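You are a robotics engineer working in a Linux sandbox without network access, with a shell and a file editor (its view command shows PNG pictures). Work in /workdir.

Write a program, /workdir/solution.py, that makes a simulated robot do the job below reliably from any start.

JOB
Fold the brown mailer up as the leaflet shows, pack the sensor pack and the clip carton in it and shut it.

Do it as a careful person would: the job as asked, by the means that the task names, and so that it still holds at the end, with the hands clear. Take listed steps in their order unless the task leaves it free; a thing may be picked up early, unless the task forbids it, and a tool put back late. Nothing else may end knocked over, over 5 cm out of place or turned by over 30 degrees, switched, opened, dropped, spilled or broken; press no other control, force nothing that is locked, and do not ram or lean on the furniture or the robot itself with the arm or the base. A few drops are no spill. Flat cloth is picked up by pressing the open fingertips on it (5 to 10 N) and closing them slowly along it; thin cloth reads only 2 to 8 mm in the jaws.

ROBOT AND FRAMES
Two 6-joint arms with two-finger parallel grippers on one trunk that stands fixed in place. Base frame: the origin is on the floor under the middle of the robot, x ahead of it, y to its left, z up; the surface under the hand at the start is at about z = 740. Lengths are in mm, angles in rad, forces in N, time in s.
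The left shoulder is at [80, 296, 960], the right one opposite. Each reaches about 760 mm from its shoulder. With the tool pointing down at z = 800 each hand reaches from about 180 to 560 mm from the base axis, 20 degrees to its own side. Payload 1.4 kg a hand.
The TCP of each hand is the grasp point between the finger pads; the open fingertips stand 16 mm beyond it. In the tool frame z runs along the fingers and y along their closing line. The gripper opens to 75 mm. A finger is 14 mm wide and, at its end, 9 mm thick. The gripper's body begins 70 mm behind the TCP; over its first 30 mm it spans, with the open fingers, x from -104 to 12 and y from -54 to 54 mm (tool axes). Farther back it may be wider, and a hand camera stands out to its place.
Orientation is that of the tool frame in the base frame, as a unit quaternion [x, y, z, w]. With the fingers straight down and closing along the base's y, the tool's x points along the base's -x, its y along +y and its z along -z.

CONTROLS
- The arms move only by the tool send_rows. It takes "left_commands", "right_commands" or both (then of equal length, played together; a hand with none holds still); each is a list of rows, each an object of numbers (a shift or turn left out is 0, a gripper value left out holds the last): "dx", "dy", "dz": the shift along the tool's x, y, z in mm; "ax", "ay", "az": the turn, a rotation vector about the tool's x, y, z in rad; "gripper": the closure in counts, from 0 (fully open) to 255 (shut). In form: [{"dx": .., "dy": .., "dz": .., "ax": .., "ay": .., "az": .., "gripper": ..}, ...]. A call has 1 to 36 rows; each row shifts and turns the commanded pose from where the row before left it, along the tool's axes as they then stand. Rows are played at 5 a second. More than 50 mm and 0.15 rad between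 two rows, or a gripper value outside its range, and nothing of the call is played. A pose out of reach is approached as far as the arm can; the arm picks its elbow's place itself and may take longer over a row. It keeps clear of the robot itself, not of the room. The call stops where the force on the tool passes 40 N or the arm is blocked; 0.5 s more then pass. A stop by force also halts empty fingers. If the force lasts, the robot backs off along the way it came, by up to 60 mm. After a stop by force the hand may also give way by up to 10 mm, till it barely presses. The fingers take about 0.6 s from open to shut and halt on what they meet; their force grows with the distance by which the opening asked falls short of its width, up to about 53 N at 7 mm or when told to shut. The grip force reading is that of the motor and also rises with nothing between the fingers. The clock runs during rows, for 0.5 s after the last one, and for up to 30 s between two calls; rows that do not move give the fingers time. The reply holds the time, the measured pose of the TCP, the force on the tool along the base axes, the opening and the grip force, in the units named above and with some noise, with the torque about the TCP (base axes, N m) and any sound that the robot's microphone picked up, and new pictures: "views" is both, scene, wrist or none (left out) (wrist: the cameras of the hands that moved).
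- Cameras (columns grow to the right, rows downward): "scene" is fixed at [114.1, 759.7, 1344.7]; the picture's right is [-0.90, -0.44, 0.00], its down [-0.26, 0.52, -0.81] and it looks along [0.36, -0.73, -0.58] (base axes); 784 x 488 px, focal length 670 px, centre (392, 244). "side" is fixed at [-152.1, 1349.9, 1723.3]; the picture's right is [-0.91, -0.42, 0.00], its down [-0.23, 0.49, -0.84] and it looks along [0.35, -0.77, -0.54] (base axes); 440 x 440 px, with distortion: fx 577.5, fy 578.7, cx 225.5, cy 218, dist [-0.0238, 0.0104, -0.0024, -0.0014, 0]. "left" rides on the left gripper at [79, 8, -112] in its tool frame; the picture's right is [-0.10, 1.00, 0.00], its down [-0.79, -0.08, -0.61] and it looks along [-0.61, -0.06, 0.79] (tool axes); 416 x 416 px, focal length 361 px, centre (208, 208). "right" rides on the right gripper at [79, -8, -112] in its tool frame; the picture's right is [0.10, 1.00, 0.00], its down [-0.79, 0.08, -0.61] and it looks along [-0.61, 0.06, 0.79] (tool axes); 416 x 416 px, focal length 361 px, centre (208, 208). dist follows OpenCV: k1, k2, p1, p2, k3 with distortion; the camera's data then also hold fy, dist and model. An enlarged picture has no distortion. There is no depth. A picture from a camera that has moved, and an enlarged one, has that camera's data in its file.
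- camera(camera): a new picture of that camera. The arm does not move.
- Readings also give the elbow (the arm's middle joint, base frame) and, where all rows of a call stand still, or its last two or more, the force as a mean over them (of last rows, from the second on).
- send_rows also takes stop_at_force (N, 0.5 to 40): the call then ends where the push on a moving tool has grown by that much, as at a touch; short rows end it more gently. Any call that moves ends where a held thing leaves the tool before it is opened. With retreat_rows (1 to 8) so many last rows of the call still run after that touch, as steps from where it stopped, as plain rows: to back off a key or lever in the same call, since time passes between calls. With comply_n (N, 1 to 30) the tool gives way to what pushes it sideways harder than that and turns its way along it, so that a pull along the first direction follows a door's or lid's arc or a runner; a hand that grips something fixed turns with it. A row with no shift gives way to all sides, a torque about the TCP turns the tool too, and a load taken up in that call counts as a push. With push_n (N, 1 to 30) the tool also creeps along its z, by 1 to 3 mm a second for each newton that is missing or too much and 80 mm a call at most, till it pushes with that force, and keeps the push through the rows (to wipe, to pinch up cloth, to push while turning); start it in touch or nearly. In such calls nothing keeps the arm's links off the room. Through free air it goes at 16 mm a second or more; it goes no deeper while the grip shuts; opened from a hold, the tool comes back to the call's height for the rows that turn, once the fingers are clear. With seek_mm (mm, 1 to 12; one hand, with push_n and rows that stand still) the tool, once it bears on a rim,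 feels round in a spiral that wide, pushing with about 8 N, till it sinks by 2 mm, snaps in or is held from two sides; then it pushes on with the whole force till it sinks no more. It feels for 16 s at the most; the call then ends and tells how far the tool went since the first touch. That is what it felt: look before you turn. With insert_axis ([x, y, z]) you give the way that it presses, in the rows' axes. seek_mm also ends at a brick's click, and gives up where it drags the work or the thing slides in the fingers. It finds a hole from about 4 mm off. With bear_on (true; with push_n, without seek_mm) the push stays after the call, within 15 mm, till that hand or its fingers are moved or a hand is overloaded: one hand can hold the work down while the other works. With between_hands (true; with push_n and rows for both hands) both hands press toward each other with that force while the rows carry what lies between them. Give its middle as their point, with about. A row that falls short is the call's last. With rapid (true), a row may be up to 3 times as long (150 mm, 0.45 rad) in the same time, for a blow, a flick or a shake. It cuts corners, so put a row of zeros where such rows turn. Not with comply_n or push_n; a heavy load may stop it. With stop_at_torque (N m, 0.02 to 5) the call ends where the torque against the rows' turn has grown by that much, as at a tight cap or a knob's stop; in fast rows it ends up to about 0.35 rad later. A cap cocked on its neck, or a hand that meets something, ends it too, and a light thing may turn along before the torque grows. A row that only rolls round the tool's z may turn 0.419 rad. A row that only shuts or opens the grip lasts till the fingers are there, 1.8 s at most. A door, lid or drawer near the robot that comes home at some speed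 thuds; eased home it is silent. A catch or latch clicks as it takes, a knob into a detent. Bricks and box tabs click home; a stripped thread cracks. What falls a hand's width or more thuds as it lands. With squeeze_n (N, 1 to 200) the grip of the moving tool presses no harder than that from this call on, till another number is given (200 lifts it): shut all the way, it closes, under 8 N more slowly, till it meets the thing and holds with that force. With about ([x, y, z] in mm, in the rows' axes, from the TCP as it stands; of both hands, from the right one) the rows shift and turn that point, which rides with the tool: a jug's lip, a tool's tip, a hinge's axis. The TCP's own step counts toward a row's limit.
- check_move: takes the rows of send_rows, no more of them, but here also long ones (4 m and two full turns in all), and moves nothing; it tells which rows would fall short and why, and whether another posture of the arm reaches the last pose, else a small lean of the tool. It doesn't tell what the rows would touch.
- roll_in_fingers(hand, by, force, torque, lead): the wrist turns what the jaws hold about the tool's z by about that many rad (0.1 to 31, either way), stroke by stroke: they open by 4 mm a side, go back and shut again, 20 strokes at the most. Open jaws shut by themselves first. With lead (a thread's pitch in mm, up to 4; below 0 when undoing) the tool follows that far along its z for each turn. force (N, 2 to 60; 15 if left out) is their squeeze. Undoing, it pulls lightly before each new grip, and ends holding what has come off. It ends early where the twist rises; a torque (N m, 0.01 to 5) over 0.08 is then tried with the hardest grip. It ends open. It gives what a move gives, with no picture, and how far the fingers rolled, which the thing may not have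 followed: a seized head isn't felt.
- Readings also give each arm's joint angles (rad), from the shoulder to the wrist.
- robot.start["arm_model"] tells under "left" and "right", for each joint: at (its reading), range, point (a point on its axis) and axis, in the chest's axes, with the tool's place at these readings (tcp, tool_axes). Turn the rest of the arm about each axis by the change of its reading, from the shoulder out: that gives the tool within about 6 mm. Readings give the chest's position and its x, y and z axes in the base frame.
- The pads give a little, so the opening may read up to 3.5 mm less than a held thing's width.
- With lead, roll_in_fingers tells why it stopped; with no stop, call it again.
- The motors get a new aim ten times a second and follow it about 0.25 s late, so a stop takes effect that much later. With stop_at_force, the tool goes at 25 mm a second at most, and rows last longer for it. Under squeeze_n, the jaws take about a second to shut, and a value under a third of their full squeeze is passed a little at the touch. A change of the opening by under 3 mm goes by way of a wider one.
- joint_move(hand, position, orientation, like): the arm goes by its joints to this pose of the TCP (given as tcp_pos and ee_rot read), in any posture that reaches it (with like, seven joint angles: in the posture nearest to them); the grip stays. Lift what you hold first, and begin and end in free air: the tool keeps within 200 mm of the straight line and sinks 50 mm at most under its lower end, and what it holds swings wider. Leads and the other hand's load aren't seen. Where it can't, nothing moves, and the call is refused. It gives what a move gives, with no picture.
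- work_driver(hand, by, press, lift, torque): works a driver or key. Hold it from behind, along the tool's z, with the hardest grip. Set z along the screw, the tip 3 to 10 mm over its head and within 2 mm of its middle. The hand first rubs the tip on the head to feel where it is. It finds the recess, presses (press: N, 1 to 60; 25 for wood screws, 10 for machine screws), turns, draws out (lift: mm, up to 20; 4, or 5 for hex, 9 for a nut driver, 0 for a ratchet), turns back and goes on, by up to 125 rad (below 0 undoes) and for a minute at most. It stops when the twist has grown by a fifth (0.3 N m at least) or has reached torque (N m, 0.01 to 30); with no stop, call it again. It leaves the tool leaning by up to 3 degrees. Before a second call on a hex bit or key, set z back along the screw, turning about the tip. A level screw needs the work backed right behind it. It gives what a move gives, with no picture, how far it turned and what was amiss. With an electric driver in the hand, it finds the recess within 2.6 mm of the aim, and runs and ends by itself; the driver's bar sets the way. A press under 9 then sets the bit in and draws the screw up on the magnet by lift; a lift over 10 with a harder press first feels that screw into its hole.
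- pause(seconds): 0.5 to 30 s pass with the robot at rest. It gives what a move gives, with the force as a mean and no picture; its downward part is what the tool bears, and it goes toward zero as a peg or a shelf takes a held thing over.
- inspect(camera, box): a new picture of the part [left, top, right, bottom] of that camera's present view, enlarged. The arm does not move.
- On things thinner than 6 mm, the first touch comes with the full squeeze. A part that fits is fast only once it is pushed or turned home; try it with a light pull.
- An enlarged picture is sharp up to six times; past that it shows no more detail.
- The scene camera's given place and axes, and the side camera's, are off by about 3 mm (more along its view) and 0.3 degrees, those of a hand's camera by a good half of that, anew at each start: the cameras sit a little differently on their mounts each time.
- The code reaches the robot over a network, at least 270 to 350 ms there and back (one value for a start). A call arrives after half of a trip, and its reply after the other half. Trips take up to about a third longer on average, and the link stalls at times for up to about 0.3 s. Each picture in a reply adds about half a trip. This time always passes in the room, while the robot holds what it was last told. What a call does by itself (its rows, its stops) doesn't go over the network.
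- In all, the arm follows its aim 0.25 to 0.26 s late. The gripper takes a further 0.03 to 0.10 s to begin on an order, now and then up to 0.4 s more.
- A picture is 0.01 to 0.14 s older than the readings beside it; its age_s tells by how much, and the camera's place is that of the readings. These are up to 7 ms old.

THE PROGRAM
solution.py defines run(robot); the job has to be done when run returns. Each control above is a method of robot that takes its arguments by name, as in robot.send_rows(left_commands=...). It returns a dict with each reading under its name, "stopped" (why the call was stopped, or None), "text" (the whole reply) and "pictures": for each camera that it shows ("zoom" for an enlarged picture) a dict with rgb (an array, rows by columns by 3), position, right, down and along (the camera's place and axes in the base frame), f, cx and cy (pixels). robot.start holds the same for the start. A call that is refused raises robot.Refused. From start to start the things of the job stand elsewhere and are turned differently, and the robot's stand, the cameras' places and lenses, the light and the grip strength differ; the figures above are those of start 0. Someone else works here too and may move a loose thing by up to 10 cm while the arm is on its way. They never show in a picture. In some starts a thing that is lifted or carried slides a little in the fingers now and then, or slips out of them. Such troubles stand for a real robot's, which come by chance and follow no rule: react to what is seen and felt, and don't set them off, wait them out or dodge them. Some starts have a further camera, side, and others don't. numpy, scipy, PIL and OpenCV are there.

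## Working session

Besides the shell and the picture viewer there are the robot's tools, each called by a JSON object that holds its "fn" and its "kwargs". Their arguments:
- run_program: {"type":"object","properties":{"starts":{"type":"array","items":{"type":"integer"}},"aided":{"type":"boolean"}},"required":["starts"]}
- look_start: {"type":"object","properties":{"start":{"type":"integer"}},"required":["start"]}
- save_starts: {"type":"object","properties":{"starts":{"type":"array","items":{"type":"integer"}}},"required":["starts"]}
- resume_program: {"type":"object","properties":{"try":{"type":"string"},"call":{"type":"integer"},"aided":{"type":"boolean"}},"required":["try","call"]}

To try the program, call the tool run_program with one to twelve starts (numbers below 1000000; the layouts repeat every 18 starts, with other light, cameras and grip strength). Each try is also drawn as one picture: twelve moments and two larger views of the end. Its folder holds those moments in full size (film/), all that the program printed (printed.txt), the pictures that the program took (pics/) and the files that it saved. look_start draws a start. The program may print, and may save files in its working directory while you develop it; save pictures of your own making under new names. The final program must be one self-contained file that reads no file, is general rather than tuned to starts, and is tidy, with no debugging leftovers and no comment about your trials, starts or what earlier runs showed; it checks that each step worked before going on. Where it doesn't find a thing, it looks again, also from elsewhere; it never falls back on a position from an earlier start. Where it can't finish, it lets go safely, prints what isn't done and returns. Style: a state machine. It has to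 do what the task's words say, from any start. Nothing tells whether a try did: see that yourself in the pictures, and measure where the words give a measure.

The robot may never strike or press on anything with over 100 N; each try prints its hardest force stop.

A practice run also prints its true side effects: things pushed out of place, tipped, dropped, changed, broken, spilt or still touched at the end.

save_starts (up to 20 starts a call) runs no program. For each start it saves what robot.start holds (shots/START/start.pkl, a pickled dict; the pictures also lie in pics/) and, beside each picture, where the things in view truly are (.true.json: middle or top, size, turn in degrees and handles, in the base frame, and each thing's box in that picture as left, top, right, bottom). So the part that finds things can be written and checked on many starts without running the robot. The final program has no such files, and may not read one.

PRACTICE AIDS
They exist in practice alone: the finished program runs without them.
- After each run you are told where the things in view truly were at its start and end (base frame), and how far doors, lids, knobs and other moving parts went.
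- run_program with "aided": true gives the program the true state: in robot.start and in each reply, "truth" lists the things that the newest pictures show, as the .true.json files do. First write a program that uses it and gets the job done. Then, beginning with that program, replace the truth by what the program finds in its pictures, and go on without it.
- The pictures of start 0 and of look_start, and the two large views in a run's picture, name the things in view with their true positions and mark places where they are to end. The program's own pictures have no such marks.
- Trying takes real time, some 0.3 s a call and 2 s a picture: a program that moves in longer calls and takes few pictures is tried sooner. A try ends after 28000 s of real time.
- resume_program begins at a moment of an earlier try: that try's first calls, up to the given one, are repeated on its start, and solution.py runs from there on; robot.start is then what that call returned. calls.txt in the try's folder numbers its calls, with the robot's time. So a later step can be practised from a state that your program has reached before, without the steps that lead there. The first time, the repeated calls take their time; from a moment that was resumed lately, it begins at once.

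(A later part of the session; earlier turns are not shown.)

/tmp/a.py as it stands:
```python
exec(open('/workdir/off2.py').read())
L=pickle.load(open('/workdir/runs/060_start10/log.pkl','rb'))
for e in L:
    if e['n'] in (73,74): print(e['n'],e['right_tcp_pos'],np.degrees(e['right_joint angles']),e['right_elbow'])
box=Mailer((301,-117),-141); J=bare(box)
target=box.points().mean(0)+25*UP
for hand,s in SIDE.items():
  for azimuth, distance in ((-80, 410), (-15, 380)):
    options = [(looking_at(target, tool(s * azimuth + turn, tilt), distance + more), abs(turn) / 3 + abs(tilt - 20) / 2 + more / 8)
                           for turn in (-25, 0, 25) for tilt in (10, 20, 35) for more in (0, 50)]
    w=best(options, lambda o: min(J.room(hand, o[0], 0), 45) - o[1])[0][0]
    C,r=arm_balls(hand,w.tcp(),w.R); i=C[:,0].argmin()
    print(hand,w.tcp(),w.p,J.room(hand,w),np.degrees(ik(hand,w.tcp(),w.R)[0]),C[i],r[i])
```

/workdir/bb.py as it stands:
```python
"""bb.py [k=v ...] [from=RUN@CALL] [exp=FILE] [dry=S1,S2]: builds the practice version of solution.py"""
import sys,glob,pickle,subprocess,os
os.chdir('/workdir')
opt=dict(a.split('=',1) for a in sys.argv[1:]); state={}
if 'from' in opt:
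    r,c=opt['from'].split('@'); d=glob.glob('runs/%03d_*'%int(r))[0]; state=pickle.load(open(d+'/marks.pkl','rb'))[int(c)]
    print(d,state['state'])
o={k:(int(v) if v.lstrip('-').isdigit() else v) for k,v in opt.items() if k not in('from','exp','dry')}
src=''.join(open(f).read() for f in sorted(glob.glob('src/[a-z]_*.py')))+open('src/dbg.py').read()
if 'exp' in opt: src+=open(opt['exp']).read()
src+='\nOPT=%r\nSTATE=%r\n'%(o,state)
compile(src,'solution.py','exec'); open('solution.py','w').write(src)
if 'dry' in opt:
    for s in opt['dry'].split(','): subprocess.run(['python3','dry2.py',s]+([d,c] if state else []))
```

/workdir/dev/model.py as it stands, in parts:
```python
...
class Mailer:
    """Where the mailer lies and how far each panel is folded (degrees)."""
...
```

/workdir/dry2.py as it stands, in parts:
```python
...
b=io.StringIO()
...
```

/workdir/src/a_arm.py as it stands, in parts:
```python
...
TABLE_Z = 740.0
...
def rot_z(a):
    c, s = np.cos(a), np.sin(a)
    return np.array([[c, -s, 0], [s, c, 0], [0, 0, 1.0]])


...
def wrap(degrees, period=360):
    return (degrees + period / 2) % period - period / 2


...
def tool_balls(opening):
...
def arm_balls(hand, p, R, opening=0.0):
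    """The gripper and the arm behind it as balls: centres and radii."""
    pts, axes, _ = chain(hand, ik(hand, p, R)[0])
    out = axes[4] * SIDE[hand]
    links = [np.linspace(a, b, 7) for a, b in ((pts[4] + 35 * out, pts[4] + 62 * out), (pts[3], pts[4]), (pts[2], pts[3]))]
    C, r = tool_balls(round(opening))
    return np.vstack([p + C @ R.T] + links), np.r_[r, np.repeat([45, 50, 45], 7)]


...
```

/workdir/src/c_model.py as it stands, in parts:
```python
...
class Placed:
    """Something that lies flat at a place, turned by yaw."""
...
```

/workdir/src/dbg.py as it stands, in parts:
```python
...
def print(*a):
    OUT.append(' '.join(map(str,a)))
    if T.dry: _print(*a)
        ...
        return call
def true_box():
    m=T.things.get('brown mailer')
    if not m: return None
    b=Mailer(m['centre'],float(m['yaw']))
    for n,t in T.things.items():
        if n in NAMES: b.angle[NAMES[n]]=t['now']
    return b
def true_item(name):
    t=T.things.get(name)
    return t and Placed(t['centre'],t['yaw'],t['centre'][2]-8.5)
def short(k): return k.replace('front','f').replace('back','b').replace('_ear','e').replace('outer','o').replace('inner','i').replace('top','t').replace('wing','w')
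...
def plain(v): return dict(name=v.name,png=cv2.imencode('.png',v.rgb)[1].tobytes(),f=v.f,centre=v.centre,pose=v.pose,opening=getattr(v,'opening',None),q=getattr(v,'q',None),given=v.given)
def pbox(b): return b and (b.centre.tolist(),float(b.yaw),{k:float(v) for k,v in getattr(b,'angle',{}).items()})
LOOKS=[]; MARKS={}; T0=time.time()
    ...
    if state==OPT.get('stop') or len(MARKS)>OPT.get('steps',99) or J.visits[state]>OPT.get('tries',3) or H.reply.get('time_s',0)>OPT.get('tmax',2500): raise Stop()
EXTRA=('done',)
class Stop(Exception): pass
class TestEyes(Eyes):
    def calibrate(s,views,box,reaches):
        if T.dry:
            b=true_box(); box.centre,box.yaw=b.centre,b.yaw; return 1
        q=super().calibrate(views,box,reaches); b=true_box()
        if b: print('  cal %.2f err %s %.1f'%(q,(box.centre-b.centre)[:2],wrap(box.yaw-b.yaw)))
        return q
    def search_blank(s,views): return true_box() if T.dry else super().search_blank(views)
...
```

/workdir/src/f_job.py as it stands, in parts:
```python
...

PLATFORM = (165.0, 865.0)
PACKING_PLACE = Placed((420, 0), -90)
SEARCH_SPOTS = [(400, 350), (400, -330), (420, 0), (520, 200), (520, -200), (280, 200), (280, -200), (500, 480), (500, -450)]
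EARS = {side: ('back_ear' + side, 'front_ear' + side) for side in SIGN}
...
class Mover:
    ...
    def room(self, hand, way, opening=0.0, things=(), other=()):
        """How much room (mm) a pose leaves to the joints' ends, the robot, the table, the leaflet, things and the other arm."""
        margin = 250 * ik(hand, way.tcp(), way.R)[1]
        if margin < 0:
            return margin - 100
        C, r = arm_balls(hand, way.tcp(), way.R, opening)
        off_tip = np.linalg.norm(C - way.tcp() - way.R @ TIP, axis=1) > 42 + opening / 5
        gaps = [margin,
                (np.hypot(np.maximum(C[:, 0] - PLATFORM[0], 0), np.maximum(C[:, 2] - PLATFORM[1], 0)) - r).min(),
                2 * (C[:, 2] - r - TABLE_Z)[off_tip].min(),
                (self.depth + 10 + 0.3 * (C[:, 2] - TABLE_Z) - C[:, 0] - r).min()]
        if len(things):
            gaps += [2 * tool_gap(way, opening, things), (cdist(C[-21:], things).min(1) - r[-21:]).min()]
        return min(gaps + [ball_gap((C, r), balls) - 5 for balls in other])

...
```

```bash
cd /workdir && python3 - <<'E'
p='src/a_arm.py'; s=open(p).read()
s=s.replace('''    links = [np.linspace(a, b, 7) for a, b in ((pts[4] + 35 * out, pts[4] + 62 * out), (pts[3], pts[4]), (pts[2], pts[3]))]
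    C, r = tool_balls(round(opening))
    return np.vstack([p + C @ R.T] + links), np.r_[r, np.repeat([45, 50, 45], 7)]''','''    links = np.linspace([pts[4] + 35 * out, pts[3], pts[2], pts[1]], [pts[4] + 62 * out, pts[4], pts[3], pts[2]], 7, axis=1)
    C, r = tool_balls(round(opening))
    return np.vstack([p + C @ R.T, *links]), np.r_[r, np.repeat([45, 50, 45, 45], 7)]''')
s=s.replace('"""The gripper and the arm behind it as balls: centres and radii."""','"""The gripper and the arm behind it as balls: centres and radii. The last 28 are the arm\'s, of them the last 7 the upper arm\'s."""')
open(p,'w').write(s)
p='src/f_job.py'; s=open(p).read()
s=s.replace('''PLATFORM = (165.0, 865.0)
''','''PLATFORM = (165.0, 865.0)
TRUNK = [(0, 0, z) for z in range(900, 1400, 50)] + [(60, 300, 910), (60, -300, 910), (70, 300, 960), (70, -300, 960)]
''')
s=s.replace('''                2 * (C[:, 2] - r - TABLE_Z)[off_tip].min(),''','''                (cdist(C[:-28], np.vstack([TRUNK, C[-7:]])).min(1) - r[:-28]).min() - 62,
                2 * (C[:, 2] - r - TABLE_Z)[off_tip].min(),''')
s=s.replace("(cdist(C[-21:], things).min(1) - r[-21:]).min()","(cdist(C[-28:-7], things).min(1) - r[-28:-7]).min()")
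open(p,'w').write(s)
p='src/dbg.py'; s=open(p).read()
s=s.replace("    b=Mailer(m['centre'],float(m['yaw']))\n","    b=Mailer(*biased(m))\n")
s=s.replace("return t and Placed(t['centre'],t['yaw'],t['centre'][2]-8.5)","return t and Placed(*biased(t),t['centre'][2]-8.5)")
s=s.replace("def true_box():","""def biased(t):
    c0,c1,dy=getattr(J,'bias',((0,0),(0,0),0))
    return np.r_[c1,0]+rot_z(np.radians(dy))@(np.r_[t['centre'][:2],0]-np.r_[c0,0]),float(t['yaw'])+dy
def true_box():""")
s=s.replace("EXTRA=('done',)","EXTRA=('done','bias')")
s=s.replace("""        q=super().calibrate(views,box,reaches); b=true_box()
        if b: print('  cal %.2f err %s %.1f'%(q,(box.centre-b.centre)[:2],wrap(box.yaw-b.yaw)))
""","""        q=super().calibrate(views,box,reaches); m=T.things.get('brown mailer')
        if m:
            J.bias=(m['centre'][:2],box.centre[:2].tolist(),float(wrap(box.yaw-m['yaw'])))
            print('  cal %.2f err %s %.1f'%(q,box.centre[:2]-m['centre'][:2],J.bias[2]))
            if abs(J.bias[2])<0.6: J.bias=J.bias[:2]+(0.,)
        LOOKS.append(dict(kind='cal',n=T.n,views=[plain(v) for v in views],fit=pbox(box),offset=dict(s.hands.offset),mounts=dict(s.mounts))) if len(views)>8 else 0
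""")
open(p,'w').write(s)
E
python3 /tmp/a.py | tail -4; python3 bb.py truth=1 tmax=2300; (for s in 10 5 11 15; do N=500 python3 dry2.py $s; done > /tmp/d1.txt 2>&1 &); for s in 13 16 8 1; do N=500 python3 dry2.py $s; done; sleep 3; cat /tmp/d1.txt
```

```text
left [297.8  42.  950.4] [ 278.2  152.8 1028.6] 50.0 [ 45.9  10.  100.   53.2  78.9 -32.4] [ 73.9 285.6 960. ] 45.0
left [219.6 -62.2 959.8] [ 145.1    0.3 1056.4] 50.0 [65.3 28.3 72.8 69.9 94.3 25. ] [ 68.3 281.8 960. ] 45.0
right [ 297.8 -356.5  950.4] [ 278.2 -467.3 1028.6] 50.0 [-17.   -4.7 114.7  72.5  70.2 -97.4] [  58.4 -299.5 1223.1] 45.0
right [ 187.2 -131.6  959.8] [  91.5 -114.7 1056.4] 50.0 [ 49.5 -13.2 119.8  68.4  98.6  59.2] [  33.7 -330.8 1217. ] 45.0
== dry 13
@623 FOLD TUCK
  #623 holder 13  
@707 PRESS LID
END #726 t=0 cpu=19 real=1351..1369 | 481,-60,11 
== dry 16
@140 PRY FRONT WALL
  #140 holder -6  
  #140 holder -16  
@168 RAISE FRONT WALL
  #168 holder -16  
@623 FOLD TUCK
  #623 holder 13  
@707 PRESS LID
END #726 t=0 cpu=22 real=1370..1391 | 325,67,-59 
== dry 8
@130 PRY FRONT WALL
  #130 holder 11  
@613 FOLD TUCK
  #613 holder 13  
@697 PRESS LID
END #716 t=0 cpu=20 real=1392..1411 | 467,21,70 
== dry 1
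@644 FOLD TUCK
  #644 holder 13  
@728 PRESS LID
END #747 t=0 cpu=19 real=1412..1430 | 537,-11,106 
== dry 10
@109 PRY FRONT WALL
  #109 holder -6  
  #109 holder -11  
@137 RAISE FRONT WALL
  #137 holder -11  
@593 FOLD TUCK
  #593 holder 13  
@677 PRESS LID
END #696 t=0 cpu=21 real=1351..1372 | 301,-117,-141 
== dry 5
@140 PRY FRONT WALL
  #140 holder 3  
  #140 holder -2  
@168 RAISE FRONT WALL
  #168 holder -2  
@623 FOLD TUCK
  #623 holder 13  
@707 PRESS LID
END #726 t=0 cpu=21 real=1372..1393 | 372,-50,-70 
== dry 11
@506 PACK SENSOR PACK
  #510 tight left -101 need -104  
@593 FOLD TUCK
  #593 holder 13  
@677 PRESS LID
END #696 t=0 cpu=17 real=1393..1410 | 470,210,110 
== dry 15
@645 FOLD TUCK
  #645 holder 13  
@729 PRESS LID
END #748 t=0 cpu=19 real=1411..1430 | 326,162,-106 
```

{"fn": "run_program", "kwargs": {"starts": [0,1,2,3,4,5,8,10,11,13,15,16], "aided": true}}

```text
start 0: the program ran to its end; ended at 1446 s after 533 calls; force stops 3, the hardest at 40 N; side effects: none; picture: runs/061_start0/film.png
truly, at the start (base frame, mm): brown mailer middle [487.0, 204.0, 741.0], turned -165.0 degrees; sensor pack middle [367.0, 329.0, 748.0], turned 179.0 degrees; brown mailer inside top [489.0, 200.0, 742.0], turned -165.0 degrees; clip carton middle [418.0, -138.0, 748.0], turned -17.0 degrees; brown mailer right inner wall middle [317.0, 156.0, 741.0], turned to 0.0 degrees (shut 90.0, open 0.0); brown mailer right back ear middle [406.0, 97.0, 741.0], turned to 0.0 degrees (shut 90.0, open 0.0); brown mailer right lid wing middle [436.0, 18.0, 741.0], turned to 0.0 degrees (shut 90.0, open 0.0); brown mailer right wall top middle [346.0, 165.0, 741.0], turned to 0.0 degrees (shut 90.0, open 0.0); brown mailer right outer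 wall middle [377.0, 173.0, 741.0], turned to -0.0 degrees (shut 90.0, open 0.0); brown mailer right front ear middle [363.0, 253.0, 741.0], turned to -0.0 degrees (shut 90.0, open 0.0); brown mailer front wall middle [466.0, 283.0, 741.0], turned to 0.0 degrees (shut 90.0, open 0.0); brown mailer lid middle [531.0, 46.0, 741.0], turned to -0.0 degrees (shut 90.0, open 0.0); brown mailer back wall middle [509.0, 124.0, 741.0], turned to -0.0 degrees (shut 90.0, open 0.0); brown mailer tuck flap middle [552.0, -30.0, 741.0], turned to -0.0 degrees (shut 90.0, open 0.0); brown mailer left front ear middle [569.0, 310.0, 741.0], turned to -0.0 degrees (shut 90.0, open 0.0); brown mailer left outer wall middle [598.0, 234.0, 741.0], turned to -0.0 degrees (shut 90.0, open 0.0)
truly, at the end (base frame, mm): brown mailer middle [420.0, -31.0, 741.0], turned -92.0 degrees; sensor pack middle [410.0, 432.0, 748.0], turned -180.0 degrees; brown mailer inside top [424.0, -31.0, 742.0], turned -92.0 degrees; clip carton middle [410.0, -414.0, 748.0], turned 0.0 degrees; brown mailer right inner wall middle [413.0, -208.0, 741.0], turned to 0.0 degrees (shut 90.0, open 0.0); brown mailer right wall top middle [414.0, -177.0, 741.0], turned to 0.0 degrees (shut 90.0, open 0.0); brown mailer right front ear middle [375.0, -115.0, 775.0], turned to 84.2 degrees (shut 90.0, open 0.0); brown mailer right outer wall middle [415.0, -146.0, 741.0], turned to 0.0 degrees (shut 90.0, open 0.0); brown mailer left inner wall middle [427.0, 146.0, 741.0], turned to -0.0 degrees (shut 90.0, open 0.0); brown mailer right back ear middle [464.0, -125.0, 775.0], turned to 67.4 degrees (shut 90.0, open 0.0); brown mailer left front ear middle [361.0, 78.0, 767.0], turned to -0.9 degrees (shut 90.0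, open 0.0); brown mailer left wall top middle [426.0, 115.0, 741.0], turned to -0.0 degrees (shut 90.0, open 0.0); brown mailer left outer wall middle [425.0, 84.0, 741.0], turned to 0.1 degrees (shut 90.0, open 0.0); brown mailer right lid wing middle [548.0, -136.0, 807.0], turned to -0.2 degrees (shut 90.0, open 0.0); brown mailer front wall middle [356.0, -29.0, 768.0], turned to 69.6 degrees (shut 90.0, open 0.0); brown mailer left back ear middle [470.0, 54.0, 776.0], turned to 81.3 degrees (shut 90.0, open 0.0)
truly, parts that move: brown mailer right inner wall turns from 90 (shut) to 0 (open) degrees: 0 at the start, 0 to 0 on the way, 0 at the end; brown mailer right back ear turns from 90 (shut) to 0 (open) degrees: 0 at the start, -35.5 to 155.5 on the way, 67.4 at the end; brown mailer right lid wing turns from 90 (shut) to 0 (open) degrees: 0 at the start, -3.7 to 0.7 on the way, -0.2 at the end; brown mailer right wall top turns from 90 (shut) to 0 (open) degrees: 0 at the start, 0 to 0.1 on the way, 0 at the end; brown mailer right outer wall turns from 90 (shut) to 0 (open) degrees: -0 at the start, -3.1 to 0.7 on the way, 0 at the end; brown mailer right front ear turns from 90 (shut) to 0 (open) degrees: -0 at the start, -8.6 to 161.9 on the way, 84.2 at the end; brown mailer front wall turns from 90 (shut) to 0 (open) degrees: 0 at the start, -34.4 to 145.2 on the way, 69.6 at the end; brown mailer lid turns from 90 (shut) to 0 (open) degrees: -0 at the start, -80.8 to 5.3 on the way, -44.9 at the end
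END #533 t=1444 cpu=14 real=1476..2576 | 421,-29,-92 f=70 b=62 lid=-45 feR=84 beR=67 beL=81

start 1: the program ran to its end; ended at 1694 s after 647 calls; force stops 1, the hardest at 40 N; side effects: none; picture: runs/061_start1/film.png
truly, at the start (base frame, mm): brown mailer middle [537.0, -11.0, 741.0], turned 106.0 degrees; sensor pack middle [510.0, 335.0, 748.0], turned 54.0 degrees; brown mailer inside top [533.0, -12.0, 742.0], turned 106.0 degrees; clip carton middle [343.0, -330.0, 748.0], turned 5.0 degrees; brown mailer tuck flap middle [304.0, -78.0, 741.0], turned to -0.0 degrees (shut 90.0, open 0.0); brown mailer lid middle [380.0, -56.0, 741.0], turned to -0.0 degrees (shut 90.0, open 0.0); brown mailer left lid wing middle [406.0, -152.0, 741.0], turned to 0.0 degrees (shut 90.0, open 0.0); brown mailer right lid wing middle [351.0, 39.0, 741.0], turned to 0.0 degrees (shut 90.0, open 0.0); brown mailer back wall middle [458.0, -34.0, 741.0], turned to -0.0 degrees (shut 90.0, open 0.0); brown mailer left back ear middle [489.0, -136.0, 741.0], turned to 0.0 degrees (shut 90.0, open 0.0); brown mailer right back ear middle [430.0, 69.0, 741.0], turned to 0.0 degrees (shut 90.0, open 0.0); brown mailer left outer wall middle [569.0, -121.0, 741.0], turned to -0.0 degrees (shut 90.0, open 0.0); brown mailer right inner wall middle [488.0, 159.0, 741.0], turned to 0.0 degrees (shut 90.0, open 0.0); brown mailer left wall top middle [578.0, -151.0, 741.0], turned to 0.0 degrees (shut 90.0, open 0.0); brown mailer right wall top middle [496.0, 130.0, 741.0], turned to 0.0 degrees (shut 90.0, open 0.0); brown mailer right outer wall middle [505.0, 100.0, 741.0], turned to -0.0 degrees (shut 90.0, open 0.0)
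truly, at the end (base frame, mm): brown mailer middle [231.0, -289.0, 741.0], turned -89.0 degrees; sensor pack middle [413.0, 406.0, 748.0], turned 0.0 degrees; brown mailer inside top [235.0, -289.0, 742.0], turned -89.0 degrees; clip carton middle [413.0, -414.0, 748.0], turned 0.0 degrees; brown mailer right lid wing middle [349.0, -387.0, 830.0], turned to 0.7 degrees (shut 90.0, open 0.0); brown mailer tuck flap middle [404.0, -287.0, 882.0], turned to 0.8 degrees (shut 90.0, open 0.0); brown mailer lid middle [347.0, -287.0, 829.0], turned to -23.7 degrees (shut 90.0, open 0.0); brown mailer right inner wall middle [232.0, -384.0, 801.0], turned to 69.9 degrees (shut 90.0, open 0.0); brown mailer right back ear middle [276.0, -374.0, 776.0], turned to 85.0 degrees (shut 90.0, open 0.0); brown mailer back wall middle [296.0, -288.0, 768.0], turned to 65.9 degrees (shut 90.0, open 0.0); brown mailer left lid wing middle [346.0, -188.0, 830.0], turned to -1.0 degrees (shut 90.0, open 0.0); brown mailer right outer wall middle [233.0, -393.0, 764.0], turned to 51.7 degrees (shut 90.0, open 0.0); brown mailer right front ear middle [199.0, -375.0, 770.0], turned to 85.4 degrees (shut 90.0, open 0.0); brown mailer front wall middle [175.0, -290.0, 769.0], turned to 84.6 degrees (shut 90.0, open 0.0); brown mailer left back ear middle [282.0, -186.0, 771.0], turned to 33.8 degrees (shut 90.0, open 0.0); brown mailer left front ear middle [195.0, -198.0, 770.0], turned to 68.5 degrees (shut 90.0, open 0.0)
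truly, parts that move: brown mailer tuck flap turns from 90 (shut) to 0 (open) degrees: -0 at the start, -5.5 to 2.9 on the way, 0.8 at the end; brown mailer lid turns from 90 (shut) to 0 (open) degrees: -0 at the start, -80.6 to 5.5 on the way, -23.7 at the end; brown mailer left lid wing turns from 90 (shut) to 0 (open) degrees: 0 at the start, -3.9 to 0.3 on the way, -1 at the end; brown mailer right lid wing turns from 90 (shut) to 0 (open) degrees: 0 at the start, -4.9 to 1.1 on the way, 0.7 at the end; brown mailer back wall turns from 90 (shut) to 0 (open) degrees: -0 at the start, -0.1 to 152.2 on the way, 65.9 at the end; brown mailer left back ear turns from 90 (shut) to 0 (open) degrees: 0 at the start, -37.2 to 157.5 on the way, 33.8 at the end; brown mailer right back ear turns from 90 (shut) to 0 (open) degrees: 0 at the start, -18.7 to 158.9 on the way, 85 at the end; brown mailer left outer wall turns from 90 (shut) to 0 (open) degrees: -0 at the start, -2.4 to 1.2 on the way, 0 at the end
END #647 t=1694 cpu=17 real=1454..2832 | 229,-285,-89 f=85 b=66 lid=-24 feR=85 beR=85 oR=52 tR=39 iR=70 feL=68 beL=34

start 2: the program ran to its end; ended at 1395 s after 548 calls; force stops 0; side effects: none; picture: runs/061_start2/film.png
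truly, at the start (base frame, mm): brown mailer middle [440.0, 150.0, 741.0], turned -114.0 degrees; sensor pack middle [463.0, 444.0, 748.0], turned 76.0 degrees; brown mailer inside top [444.0, 148.0, 742.0], turned -114.0 degrees; clip carton middle [571.0, -158.0, 748.0], turned -128.0 degrees; brown mailer left front ear middle [409.0, 280.0, 741.0], turned to -0.0 degrees (shut 90.0, open 0.0); brown mailer front wall middle [365.0, 183.0, 741.0], turned to 0.0 degrees (shut 90.0, open 0.0); brown mailer left outer wall middle [486.0, 255.0, 741.0], turned to -0.0 degrees (shut 90.0, open 0.0); brown mailer left wall top middle [498.0, 284.0, 741.0], turned to 0.0 degrees (shut 90.0, open 0.0); brown mailer left inner wall middle [511.0, 312.0, 741.0], turned to 0.0 degrees (shut 90.0, open 0.0); brown mailer right front ear middle [323.0, 84.0, 741.0], turned to -0.0 degrees (shut 90.0, open 0.0); brown mailer left back ear middle [557.0, 216.0, 741.0], turned to 0.0 degrees (shut 90.0, open 0.0); brown mailer back wall middle [516.0, 117.0, 741.0], turned to -0.0 degrees (shut 90.0, open 0.0); brown mailer right outer wall middle [394.0, 44.0, 741.0], turned to -0.0 degrees (shut 90.0, open 0.0); brown mailer right wall top middle [382.0, 16.0, 741.0], turned to 0.0 degrees (shut 90.0, open 0.0); brown mailer right back ear middle [472.0, 20.0, 741.0], turned to 0.0 degrees (shut 90.0, open 0.0); brown mailer left lid wing middle [631.0, 175.0, 741.0], turned to 0.0 degrees (shut 90.0, open 0.0)
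truly, at the end (base frame, mm): brown mailer middle [300.0, -329.0, 80.0], turned -124.0 degrees; sensor pack middle [463.0, 444.0, 748.0], turned 76.0 degrees; clip carton middle [411.0, -405.0, 748.0], turned 180.0 degrees
truly, parts that move: brown mailer left front ear turns from 90 (shut) to 0 (open) degrees: -0 at the start, -10.6 to 162.8 on the way, 84 at the end; brown mailer front wall turns from 90 (shut) to 0 (open) degrees: 0 at the start, -38.6 to 146.2 on the way, 81.5 at the end; brown mailer left outer wall turns from 90 (shut) to 0 (open) degrees: -0 at the start, -2.4 to 1.4 on the way, -0.4 at the end; brown mailer left wall top turns from 90 (shut) to 0 (open) degrees: 0 at the start, -0.1 to 0.1 on the way, -0.1 at the end; brown mailer left inner wall turns from 90 (shut) to 0 (open) degrees: 0 at the start, 0 to 0.1 on the way, -0 at the end; brown mailer right front ear turns from 90 (shut) to 0 (open) degrees: -0 at the start, -10.6 to 157.9 on the way, 89.7 at the end; brown mailer left back ear turns from 90 (shut) to 0 (open) degrees: 0 at the start, -37.6 to 157.6 on the way, 80.4 at the end; brown mailer back wall turns from 90 (shut) to 0 (open) degrees: -0 at the start, -0.1 to 152.3 on the way, 75.9 at the end
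END #548 t=1395 cpu=19 real=1458..2653 | 299,-334,-124 f=82 b=76 lid=-42 tR=60 iR=120 feL=84 beL=80

start 3: the program ran to its end; ended at 1821 s after 692 calls; force stops 1, the hardest at 40 N; side effects: none; picture: runs/061_start3/film.png
truly, at the start (base frame, mm): brown mailer middle [380.0, -37.0, 741.0], turned -27.0 degrees; sensor pack middle [286.0, 257.0, 748.0], turned -133.0 degrees; brown mailer inside top [381.0, -33.0, 742.0], turned -27.0 degrees; clip carton middle [476.0, -292.0, 748.0], turned -150.0 degrees; brown mailer left back ear middle [321.0, 84.0, 741.0], turned to 0.0 degrees (shut 90.0, open 0.0); brown mailer left lid wing middle [367.0, 155.0, 741.0], turned to 0.0 degrees (shut 90.0, open 0.0); brown mailer left outer wall middle [277.0, 16.0, 741.0], turned to -0.0 degrees (shut 90.0, open 0.0); brown mailer left wall top middle [249.0, 30.0, 741.0], turned to 0.0 degrees (shut 90.0, open 0.0); brown mailer left inner wall middle [222.0, 44.0, 741.0], turned to 0.0 degrees (shut 90.0, open 0.0); brown mailer back wall middle [417.0, 37.0, 741.0], turned to -0.0 degrees (shut 90.0, open 0.0); brown mailer front wall middle [342.0, -110.0, 741.0], turned to 0.0 degrees (shut 90.0, open 0.0); brown mailer lid middle [454.0, 109.0, 741.0], turned to -0.0 degrees (shut 90.0, open 0.0); brown mailer right front ear middle [438.0, -157.0, 741.0], turned to -0.0 degrees (shut 90.0, open 0.0); brown mailer left front ear middle [248.0, -60.0, 741.0], turned to -0.0 degrees (shut 90.0, open 0.0); brown mailer tuck flap middle [490.0, 179.0, 741.0], turned to -0.0 degrees (shut 90.0, open 0.0); brown mailer right outer wall middle [482.0, -89.0, 741.0], turned to -0.0 degrees (shut 90.0, open 0.0)
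truly, at the end (base frame, mm): brown mailer middle [488.0, 142.0, 741.0], turned -59.0 degrees; sensor pack middle [464.0, 130.0, 750.0], turned 121.0 degrees; brown mailer inside top [492.0, 144.0, 742.0], turned -59.0 degrees; clip carton middle [410.0, -409.0, 748.0], turned 179.0 degrees; brown mailer left wall top middle [445.0, 213.0, 799.0], turned to 88.7 degrees (shut 90.0, open 0.0); brown mailer left front ear middle [420.0, 198.0, 768.0], turned to 89.5 degrees (shut 90.0, open 0.0); brown mailer left outer wall middle [444.0, 215.0, 770.0], turned to 89.6 degrees (shut 90.0, open 0.0); brown mailer left lid wing middle [522.0, 277.0, 836.0], turned to -0.9 degrees (shut 90.0, open 0.0); brown mailer front wall middle [443.0, 114.0, 770.0], turned to 91.3 degrees (shut 90.0, open 0.0); brown mailer lid middle [572.0, 191.0, 835.0], turned to -40.2 degrees (shut 90.0, open 0.0); brown mailer back wall middle [537.0, 170.0, 770.0], turned to 84.3 degrees (shut 90.0, open 0.0); brown mailer tuck flap middle [620.0, 220.0, 890.0], turned to 0.8 degrees (shut 90.0, open 0.0); brown mailer right wall top middle [532.0, 70.0, 799.0], turned to 88.2 degrees (shut 90.0, open 0.0); brown mailer right inner wall middle [530.0, 72.0, 771.0], turned to 91.0 degrees (shut 90.0, open 0.0); brown mailer right outer wall middle [533.0, 68.0, 770.0], turned to 89.5 degrees (shut 90.0, open 0.0); brown mailer right back ear middle [560.0, 87.0, 771.0], turned to 89.4 degrees (shut 90.0, open 0.0)
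truly, parts that move: brown mailer left back ear turns from 90 (shut) to 0 (open) degrees: 0 at the start, -17.4 to 153.7 on the way, 89.4 at the end; brown mailer left lid wing turns from 90 (shut) to 0 (open) degrees: 0 at the start, -1 to 0.3 on the way, -0.9 at the end; brown mailer left outer wall turns from 90 (shut) to 0 (open) degrees: -0 at the start, -3.2 to 90.4 on the way, 89.6 at the end; brown mailer left wall top turns from 90 (shut) to 0 (open) degrees: 0 at the start, 0 to 94.5 on the way, 88.7 at the end; brown mailer left inner wall turns from 90 (shut) to 0 (open) degrees: 0 at the start, 0 to 107.3 on the way, 91.5 at the end; brown mailer back wall turns from 90 (shut) to 0 (open) degrees: -0 at the start, -0 to 151.7 on the way, 84.3 at the end; brown mailer front wall turns from 90 (shut) to 0 (open) degrees: 0 at the start, -35.2 to 146.4 on the way, 91.3 at the end; brown mailer lid turns from 90 (shut) to 0 (open) degrees: -0 at the start, -80.3 to 5.7 on the way, -40.2 at the end
END #692 t=1820 cpu=22 real=1474..2845 | 487,142,-59 f=91 b=84 lid=-40

start 4: the program ran to its end; ended at 2178 s after 805 calls; force stops 1, the hardest at 40 N; side effects: none; picture: runs/061_start4/film.png
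truly, at the start (base frame, mm): brown mailer middle [412.0, 8.0, 741.0], turned -53.0 degrees; sensor pack middle [380.0, 341.0, 748.0], turned -115.0 degrees; brown mailer inside top [415.0, 10.0, 742.0], turned -53.0 degrees; clip carton middle [348.0, -199.0, 748.0], turned 160.0 degrees; brown mailer left wall top middle [323.0, 124.0, 741.0], turned to 0.0 degrees (shut 90.0, open 0.0); brown mailer left inner wall middle [304.0, 149.0, 741.0], turned to 0.0 degrees (shut 90.0, open 0.0); brown mailer left outer wall middle [342.0, 99.0, 741.0], turned to -0.0 degrees (shut 90.0, open 0.0); brown mailer front wall middle [346.0, -42.0, 741.0], turned to 0.0 degrees (shut 90.0, open 0.0); brown mailer left front ear middle [283.0, 44.0, 741.0], turned to -0.0 degrees (shut 90.0, open 0.0); brown mailer left back ear middle [411.0, 142.0, 741.0], turned to 0.0 degrees (shut 90.0, open 0.0); brown mailer right front ear middle [412.0, -126.0, 741.0], turned to -0.0 degrees (shut 90.0, open 0.0); brown mailer left lid wing middle [483.0, 187.0, 741.0], turned to 0.0 degrees (shut 90.0, open 0.0); brown mailer back wall middle [477.0, 58.0, 741.0], turned to -0.0 degrees (shut 90.0, open 0.0); brown mailer right outer wall middle [481.0, -84.0, 741.0], turned to -0.0 degrees (shut 90.0, open 0.0); brown mailer lid middle [542.0, 107.0, 741.0], turned to -0.0 degrees (shut 90.0, open 0.0); brown mailer right wall top middle [500.0, -109.0, 741.0], turned to 0.0 degrees (shut 90.0, open 0.0)
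truly, at the end (base frame, mm): brown mailer middle [395.0, -25.0, 741.0], turned -94.0 degrees; brown mailer right wall top middle [390.0, -109.0, 799.0], turned to 87.6 degrees (shut 90.0, open 0.0); brown mailer right outer wall middle [389.0, -111.0, 770.0], turned to 89.5 degrees (shut 90.0, open 0.0); brown mailer right inner wall middle [390.0, -106.0, 771.0], turned to 91.7 degrees (shut 90.0, open 0.0); brown mailer right lid wing middle [396.0, -103.0, 775.0], turned to 89.0 degrees (shut 90.0, open 0.0); brown mailer left wall top middle [400.0, 59.0, 799.0], turned to 88.0 degrees (shut 90.0, open 0.0); brown mailer left front ear middle [367.0, 60.0, 771.0], turned to 89.4 degrees (shut 90.0, open 0.0); brown mailer left outer wall middle [400.0, 61.0, 770.0], turned to 89.5 degrees (shut 90.0, open 0.0); brown mailer left inner wall middle [400.0, 56.0, 771.0], turned to 91.3 degrees (shut 90.0, open 0.0); brown mailer left lid wing middle [406.0, 52.0, 775.0], turned to 89.0 degrees (shut 90.0, open 0.0); brown mailer lid middle [402.0, -26.0, 797.0], turned to 98.1 degrees (shut 90.0, open 0.0); brown mailer front wall middle [339.0, -22.0, 769.0], turned to 84.5 degrees (shut 90.0, open 0.0); brown mailer tuck flap middle [347.0, -22.0, 769.0], turned to 80.6 degrees (shut 90.0, open 0.0); brown mailer back wall middle [451.0, -29.0, 770.0], turned to 84.1 degrees (shut 90.0, open 0.0)
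truly, parts that move: brown mailer left wall top turns from 90 (shut) to 0 (open) degrees: 0 at the start, 0 to 92.6 on the way, 88 at the end; brown mailer left inner wall turns from 90 (shut) to 0 (open) degrees: 0 at the start, 0 to 107.1 on the way, 91.3 at the end; brown mailer left outer wall turns from 90 (shut) to 0 (open) degrees: -0 at the start, -2.9 to 90.4 on the way, 89.5 at the end; brown mailer front wall turns from 90 (shut) to 0 (open) degrees: 0 at the start, -37.5 to 146.5 on the way, 84.5 at the end; brown mailer left front ear turns from 90 (shut) to 0 (open) degrees: -0 at the start, -11.3 to 166 on the way, 89.4 at the end; brown mailer left back ear turns from 90 (shut) to 0 (open) degrees: 0 at the start, -17.6 to 158.8 on the way, 89.4 at the end; brown mailer right front ear turns from 90 (shut) to 0 (open) degrees: -0 at the start, -11.3 to 159 on the way, 89.4 at the end; brown mailer left lid wing turns from 90 (shut) to 0 (open) degrees: 0 at the start, -0.8 to 113.6 on the way, 89 at the end
END #805 t=2177 cpu=22 real=1456..3092 | 394,-23,-94 f=84 b=84 lid=98 tuck=81 wR=89 wL=89

start 5: the program ran to its end; ended at 1384 s after 514 calls; force stops 3, the hardest at 40 N; side effects: none; picture: runs/061_start5/film.png
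truly, at the start (base frame, mm): brown mailer middle [372.0, -50.0, 741.0], turned -70.0 degrees; sensor pack middle [329.0, 347.0, 748.0], turned -22.0 degrees; brown mailer inside top [375.0, -49.0, 742.0], turned -70.0 degrees; clip carton middle [328.0, -361.0, 748.0], turned -117.0 degrees; brown mailer left inner wall middle [310.0, 116.0, 741.0], turned to 0.0 degrees (shut 90.0, open 0.0); brown mailer left wall top middle [321.0, 87.0, 741.0], turned to 0.0 degrees (shut 90.0, open 0.0); brown mailer right front ear middle [333.0, -178.0, 741.0], turned to -0.0 degrees (shut 90.0, open 0.0); brown mailer left outer wall middle [332.0, 58.0, 741.0], turned to -0.0 degrees (shut 90.0, open 0.0); brown mailer right outer wall middle [411.0, -158.0, 741.0], turned to -0.0 degrees (shut 90.0, open 0.0); brown mailer right wall top middle [422.0, -187.0, 741.0], turned to 0.0 degrees (shut 90.0, open 0.0); brown mailer right inner wall middle [433.0, -216.0, 741.0], turned to 0.0 degrees (shut 90.0, open 0.0); brown mailer left back ear middle [410.0, 78.0, 741.0], turned to 0.0 degrees (shut 90.0, open 0.0); brown mailer left front ear middle [259.0, 22.0, 741.0], turned to -0.0 degrees (shut 90.0, open 0.0); brown mailer front wall middle [294.0, -79.0, 741.0], turned to 0.0 degrees (shut 90.0, open 0.0); brown mailer right back ear middle [484.0, -122.0, 741.0], turned to 0.0 degrees (shut 90.0, open 0.0); brown mailer left lid wing middle [492.0, 100.0, 741.0], turned to 0.0 degrees (shut 90.0, open 0.0)
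truly, at the end (base frame, mm): brown mailer middle [418.0, -47.0, 741.0], turned -94.0 degrees; sensor pack middle [413.0, 411.0, 748.0], turned 0.0 degrees; brown mailer inside top [422.0, -47.0, 742.0], turned -94.0 degrees; clip carton middle [406.0, -407.0, 748.0], turned 0.0 degrees; brown mailer right inner wall middle [406.0, -223.0, 741.0], turned to 0.0 degrees (shut 90.0, open 0.0); brown mailer right wall top middle [408.0, -193.0, 741.0], turned to 0.0 degrees (shut 90.0, open 0.0); brown mailer right front ear middle [371.0, -129.0, 775.0], turned to 85.1 degrees (shut 90.0, open 0.0); brown mailer right outer wall middle [410.0, -161.0, 741.0], turned to 0.2 degrees (shut 90.0, open 0.0); brown mailer right back ear middle [456.0, -141.0, 775.0], turned to 68.8 degrees (shut 90.0, open 0.0); brown mailer left inner wall middle [429.0, 130.0, 741.0], turned to -0.0 degrees (shut 90.0, open 0.0); brown mailer right lid wing middle [538.0, -154.0, 813.0], turned to -1.3 degrees (shut 90.0, open 0.0); brown mailer left front ear middle [361.0, 64.0, 767.0], turned to -0.9 degrees (shut 90.0, open 0.0); brown mailer left wall top middle [427.0, 99.0, 741.0], turned to -0.0 degrees (shut 90.0, open 0.0); brown mailer front wall middle [354.0, -43.0, 768.0], turned to 70.1 degrees (shut 90.0, open 0.0); brown mailer left outer wall middle [425.0, 68.0, 741.0], turned to 0.2 degrees (shut 90.0, open 0.0); brown mailer back wall middle [483.0, -51.0, 768.0], turned to 66.1 degrees (shut 90.0, open 0.0)
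truly, parts that move: brown mailer left inner wall turns from 90 (shut) to 0 (open) degrees: 0 at the start, 0 to 0 on the way, -0 at the end; brown mailer left wall top turns from 90 (shut) to 0 (open) degrees: 0 at the start, 0 to 0 on the way, -0 at the end; brown mailer right front ear turns from 90 (shut) to 0 (open) degrees: -0 at the start, -10.8 to 163.2 on the way, 85.1 at the end; brown mailer left outer wall turns from 90 (shut) to 0 (open) degrees: -0 at the start, -2.7 to 1 on the way, 0.2 at the end; brown mailer right outer wall turns from 90 (shut) to 0 (open) degrees: -0 at the start, -2.2 to 0.6 on the way, 0.2 at the end; brown mailer right wall top turns from 90 (shut) to 0 (open) degrees: 0 at the start, 0 to 0 on the way, 0 at the end; brown mailer right inner wall turns from 90 (shut) to 0 (open) degrees: 0 at the start, 0 to 0 on the way, 0 at the end; brown mailer left back ear turns from 90 (shut) to 0 (open) degrees: 0 at the start, -37.8 to 155.7 on the way, 80.8 at the end
END #514 t=1383 cpu=16 real=1455..2556 | 416,-48,-94 f=70 b=66 lid=-45 feR=85 beR=69 beL=81

start 8: the program ran to its end; ended at 1492 s after 545 calls; force stops 1, the hardest at 42 N; side effects: none; picture: runs/061_start8/film.png
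truly, at the start (base frame, mm): brown mailer middle [467.0, 21.0, 741.0], turned 70.0 degrees; sensor pack middle [490.0, 407.0, 748.0], turned -137.0 degrees; brown mailer inside top [463.0, 22.0, 742.0], turned 70.0 degrees; clip carton middle [410.0, -259.0, 748.0], turned -167.0 degrees; brown mailer right lid wing middle [344.0, 169.0, 741.0], turned to 0.0 degrees (shut 90.0, open 0.0); brown mailer right back ear middle [426.0, 148.0, 741.0], turned to 0.0 degrees (shut 90.0, open 0.0); brown mailer left back ear middle [355.0, -53.0, 741.0], turned to 0.0 degrees (shut 90.0, open 0.0); brown mailer left inner wall middle [407.0, -146.0, 741.0], turned to 0.0 degrees (shut 90.0, open 0.0); brown mailer lid middle [312.0, 75.0, 741.0], turned to -0.0 degrees (shut 90.0, open 0.0); brown mailer left wall top middle [418.0, -117.0, 741.0], turned to 0.0 degrees (shut 90.0, open 0.0); brown mailer left lid wing middle [278.0, -17.0, 741.0], turned to 0.0 degrees (shut 90.0, open 0.0); brown mailer left outer wall middle [428.0, -88.0, 741.0], turned to -0.0 degrees (shut 90.0, open 0.0); brown mailer back wall middle [389.0, 48.0, 741.0], turned to -0.0 degrees (shut 90.0, open 0.0); brown mailer tuck flap middle [238.0, 102.0, 741.0], turned to -0.0 degrees (shut 90.0, open 0.0); brown mailer right outer wall middle [505.0, 129.0, 741.0], turned to -0.0 degrees (shut 90.0, open 0.0); brown mailer right wall top middle [516.0, 158.0, 741.0], turned to 0.0 degrees (shut 90.0, open 0.0)
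truly, at the end (base frame, mm): brown mailer middle [222.0, -263.0, 741.0], turned -91.0 degrees; sensor pack middle [490.0, 407.0, 748.0], turned -137.0 degrees; brown mailer inside top [226.0, -263.0, 742.0], turned -91.0 degrees; clip carton middle [410.0, -407.0, 748.0], turned -180.0 degrees; brown mailer right lid wing middle [335.0, -363.0, 825.0], turned to 0.8 degrees (shut 90.0, open 0.0); brown mailer lid middle [335.0, -264.0, 824.0], turned to -44.3 degrees (shut 90.0, open 0.0); brown mailer tuck flap middle [402.0, -265.0, 864.0], turned to 1.2 degrees (shut 90.0, open 0.0); brown mailer right inner wall middle [221.0, -362.0, 800.0], turned to 75.2 degrees (shut 90.0, open 0.0); brown mailer right back ear middle [259.0, -351.0, 773.0], turned to 80.2 degrees (shut 90.0, open 0.0); brown mailer right wall top middle [221.0, -388.0, 787.0], turned to 33.1 degrees (shut 90.0, open 0.0); brown mailer back wall middle [283.0, -264.0, 769.0], turned to 75.1 degrees (shut 90.0, open 0.0); brown mailer right outer wall middle [221.0, -368.0, 763.0], turned to 48.2 degrees (shut 90.0, open 0.0); brown mailer right front ear middle [189.0, -347.0, 770.0], turned to 86.5 degrees (shut 90.0, open 0.0); brown mailer left lid wing middle [338.0, -165.0, 824.0], turned to -0.9 degrees (shut 90.0, open 0.0); brown mailer front wall middle [166.0, -262.0, 770.0], turned to 85.4 degrees (shut 90.0, open 0.0); brown mailer left back ear middle [262.0, -172.0, 773.0], turned to 69.7 degrees (shut 90.0, open 0.0)
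truly, parts that move: brown mailer right lid wing turns from 90 (shut) to 0 (open) degrees: 0 at the start, -1.8 to 0.8 on the way, 0.8 at the end; brown mailer right back ear turns from 90 (shut) to 0 (open) degrees: 0 at the start, -22.1 to 154.3 on the way, 80.2 at the end; brown mailer left back ear turns from 90 (shut) to 0 (open) degrees: 0 at the start, -43.9 to 157.5 on the way, 69.7 at the end; brown mailer left inner wall turns from 90 (shut) to 0 (open) degrees: 0 at the start, 0 to 0.7 on the way, 0.3 at the end; brown mailer lid turns from 90 (shut) to 0 (open) degrees: -0 at the start, -80.6 to 7.4 on the way, -44.3 at the end; brown mailer left wall top turns from 90 (shut) to 0 (open) degrees: 0 at the start, -0.1 to 0.7 on the way, 0.2 at the end; brown mailer left lid wing turns from 90 (shut) to 0 (open) degrees: 0 at the start, -2.7 to 0.6 on the way, -0.9 at the end; brown mailer left outer wall turns from 90 (shut) to 0 (open) degrees: -0 at the start, -2.7 to 2.6 on the way, 0.1 at the end
END #545 t=1492 cpu=17 real=1500..2693 | 224,-265,-91 f=85 b=75 lid=-44 feR=86 beR=80 oR=48 tR=33 iR=75 feL=80 beL=70

start 10: the program ran to its end; ended at 1469 s after 563 calls; force stops 0; side effects: none; picture: runs/061_start10/film.png
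truly, at the start (base frame, mm): brown mailer middle [301.0, -117.0, 741.0], turned -141.0 degrees; sensor pack middle [283.0, 207.0, 748.0], turned 130.0 degrees; brown mailer inside top [303.0, -120.0, 742.0], turned -141.0 degrees; clip carton middle [253.0, -397.0, 748.0], turned -94.0 degrees; brown mailer right back ear middle [270.0, -247.0, 741.0], turned to 0.0 degrees (shut 90.0, open 0.0); brown mailer front wall middle [249.0, -53.0, 741.0], turned to 0.0 degrees (shut 90.0, open 0.0); brown mailer right lid wing middle [329.0, -307.0, 741.0], turned to 0.0 degrees (shut 90.0, open 0.0); brown mailer left front ear middle [332.0, 14.0, 741.0], turned to -0.0 degrees (shut 90.0, open 0.0); brown mailer right outer wall middle [212.0, -190.0, 741.0], turned to -0.0 degrees (shut 90.0, open 0.0); brown mailer left outer wall middle [390.0, -44.0, 741.0], turned to -0.0 degrees (shut 90.0, open 0.0); brown mailer back wall middle [353.0, -181.0, 741.0], turned to -0.0 degrees (shut 90.0, open 0.0); brown mailer lid middle [405.0, -243.0, 741.0], turned to -0.0 degrees (shut 90.0, open 0.0); brown mailer left wall top middle [414.0, -24.0, 741.0], turned to 0.0 degrees (shut 90.0, open 0.0); brown mailer left inner wall middle [438.0, -4.0, 741.0], turned to 0.0 degrees (shut 90.0, open 0.0); brown mailer tuck flap middle [454.0, -304.0, 741.0], turned to -0.0 degrees (shut 90.0, open 0.0); brown mailer left back ear middle [435.0, -111.0, 741.0], turned to 0.0 degrees (shut 90.0, open 0.0)
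truly, at the end (base frame, mm): brown mailer middle [363.0, 272.0, 776.0], turned -145.0 degrees; sensor pack middle [413.0, 430.0, 748.0], turned -162.0 degrees; clip carton middle [253.0, -397.0, 748.0], turned -94.0 degrees; brown mailer front wall middle [347.0, 295.0, 837.0], turned to 74.2 degrees (shut 90.0, open 0.0); brown mailer right front ear middle [287.0, 228.0, 826.0], turned to 80.1 degrees (shut 90.0, open 0.0); brown mailer left front ear middle [433.0, 333.0, 827.0], turned to 68.2 degrees (shut 90.0, open 0.0); brown mailer right inner wall middle [297.0, 174.0, 824.0], turned to 58.1 degrees (shut 90.0, open 0.0); brown mailer right outer wall middle [283.0, 200.0, 790.0], turned to 41.8 degrees (shut 90.0, open 0.0); brown mailer right wall top middle [273.0, 175.0, 807.0], turned to 33.4 degrees (shut 90.0, open 0.0); brown mailer left outer wall middle [457.0, 339.0, 776.0], turned to 0.6 degrees (shut 90.0, open 0.0); brown mailer right back ear middle [321.0, 180.0, 775.0], turned to 79.2 degrees (shut 90.0, open 0.0); brown mailer left back ear middle [464.0, 282.0, 775.0], turned to 78.7 degrees (shut 90.0, open 0.0); brown mailer back wall middle [401.0, 220.0, 757.0], turned to 74.0 degrees (shut 90.0, open 0.0); brown mailer left wall top middle [483.0, 357.0, 777.0], turned to 0.2 degrees (shut 90.0, open 0.0); brown mailer left inner wall middle [508.0, 374.0, 777.0], turned to 0.2 degrees (shut 90.0, open 0.0); brown mailer lid middle [445.0, 158.0, 762.0], turned to -44.6 degrees (shut 90.0, open 0.0)
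truly, parts that move: brown mailer right back ear turns from 90 (shut) to 0 (open) degrees: 0 at the start, -18.5 to 153.7 on the way, 79.2 at the end; brown mailer front wall turns from 90 (shut) to 0 (open) degrees: 0 at the start, -38.4 to 146.8 on the way, 74.2 at the end; brown mailer right lid wing turns from 90 (shut) to 0 (open) degrees: 0 at the start, -1.4 to 0.3 on the way, -1.4 at the end; brown mailer left front ear turns from 90 (shut) to 0 (open) degrees: -0 at the start, -11.9 to 163.3 on the way, 68.2 at the end; brown mailer right outer wall turns from 90 (shut) to 0 (open) degrees: -0 at the start, -2.9 to 90.7 on the way, 41.8 at the end; brown mailer left outer wall turns from 90 (shut) to 0 (open) degrees: -0 at the start, -2.2 to 0.8 on the way, 0.6 at the end; brown mailer back wall turns from 90 (shut) to 0 (open) degrees: -0 at the start, -0.1 to 152.1 on the way, 74 at the end; brown mailer lid turns from 90 (shut) to 0 (open) degrees: -0 at the start, -80.5 to 8.7 on the way, -44.6 at the end
END #563 t=1468 cpu=18 real=1498..2654 | 360,273,-145 f=74 b=74 lid=-45 feR=80 beR=79 oR=42 tR=33 iR=58 feL=68 beL=79

start 11: the program ran to its end; ended at 1403 s after 524 calls; force stops 0; side effects: none; picture: runs/061_start11/film.png
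truly, at the start (base frame, mm): brown mailer middle [470.0, 210.0, 741.0], turned 110.0 degrees; sensor pack middle [510.0, 458.0, 748.0], turned 139.0 degrees; brown mailer inside top [466.0, 208.0, 742.0], turned 110.0 degrees; clip carton middle [485.0, -260.0, 748.0], turned -100.0 degrees; brown mailer right back ear middle [358.0, 283.0, 741.0], turned to 0.0 degrees (shut 90.0, open 0.0); brown mailer right wall top middle [421.0, 347.0, 741.0], turned to 0.0 degrees (shut 90.0, open 0.0); brown mailer right inner wall middle [411.0, 377.0, 741.0], turned to 0.0 degrees (shut 90.0, open 0.0); brown mailer right outer wall middle [431.0, 318.0, 741.0], turned to -0.0 degrees (shut 90.0, open 0.0); brown mailer right lid wing middle [281.0, 247.0, 741.0], turned to 0.0 degrees (shut 90.0, open 0.0); brown mailer right front ear middle [510.0, 338.0, 741.0], turned to -0.0 degrees (shut 90.0, open 0.0); brown mailer back wall middle [392.0, 182.0, 741.0], turned to -0.0 degrees (shut 90.0, open 0.0); brown mailer lid middle [316.0, 155.0, 741.0], turned to -0.0 degrees (shut 90.0, open 0.0); brown mailer front wall middle [548.0, 237.0, 741.0], turned to 0.0 degrees (shut 90.0, open 0.0); brown mailer tuck flap middle [242.0, 128.0, 741.0], turned to -0.0 degrees (shut 90.0, open 0.0); brown mailer left back ear middle [430.0, 82.0, 741.0], turned to 0.0 degrees (shut 90.0, open 0.0); brown mailer left lid wing middle [348.0, 61.0, 741.0], turned to 0.0 degrees (shut 90.0, open 0.0)
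truly, at the end (base frame, mm): brown mailer middle [280.0, -306.0, 81.0], turned -132.0 degrees; sensor pack middle [510.0, 458.0, 748.0], turned 139.0 degrees; clip carton middle [408.0, -410.0, 748.0], turned 0.0 degrees
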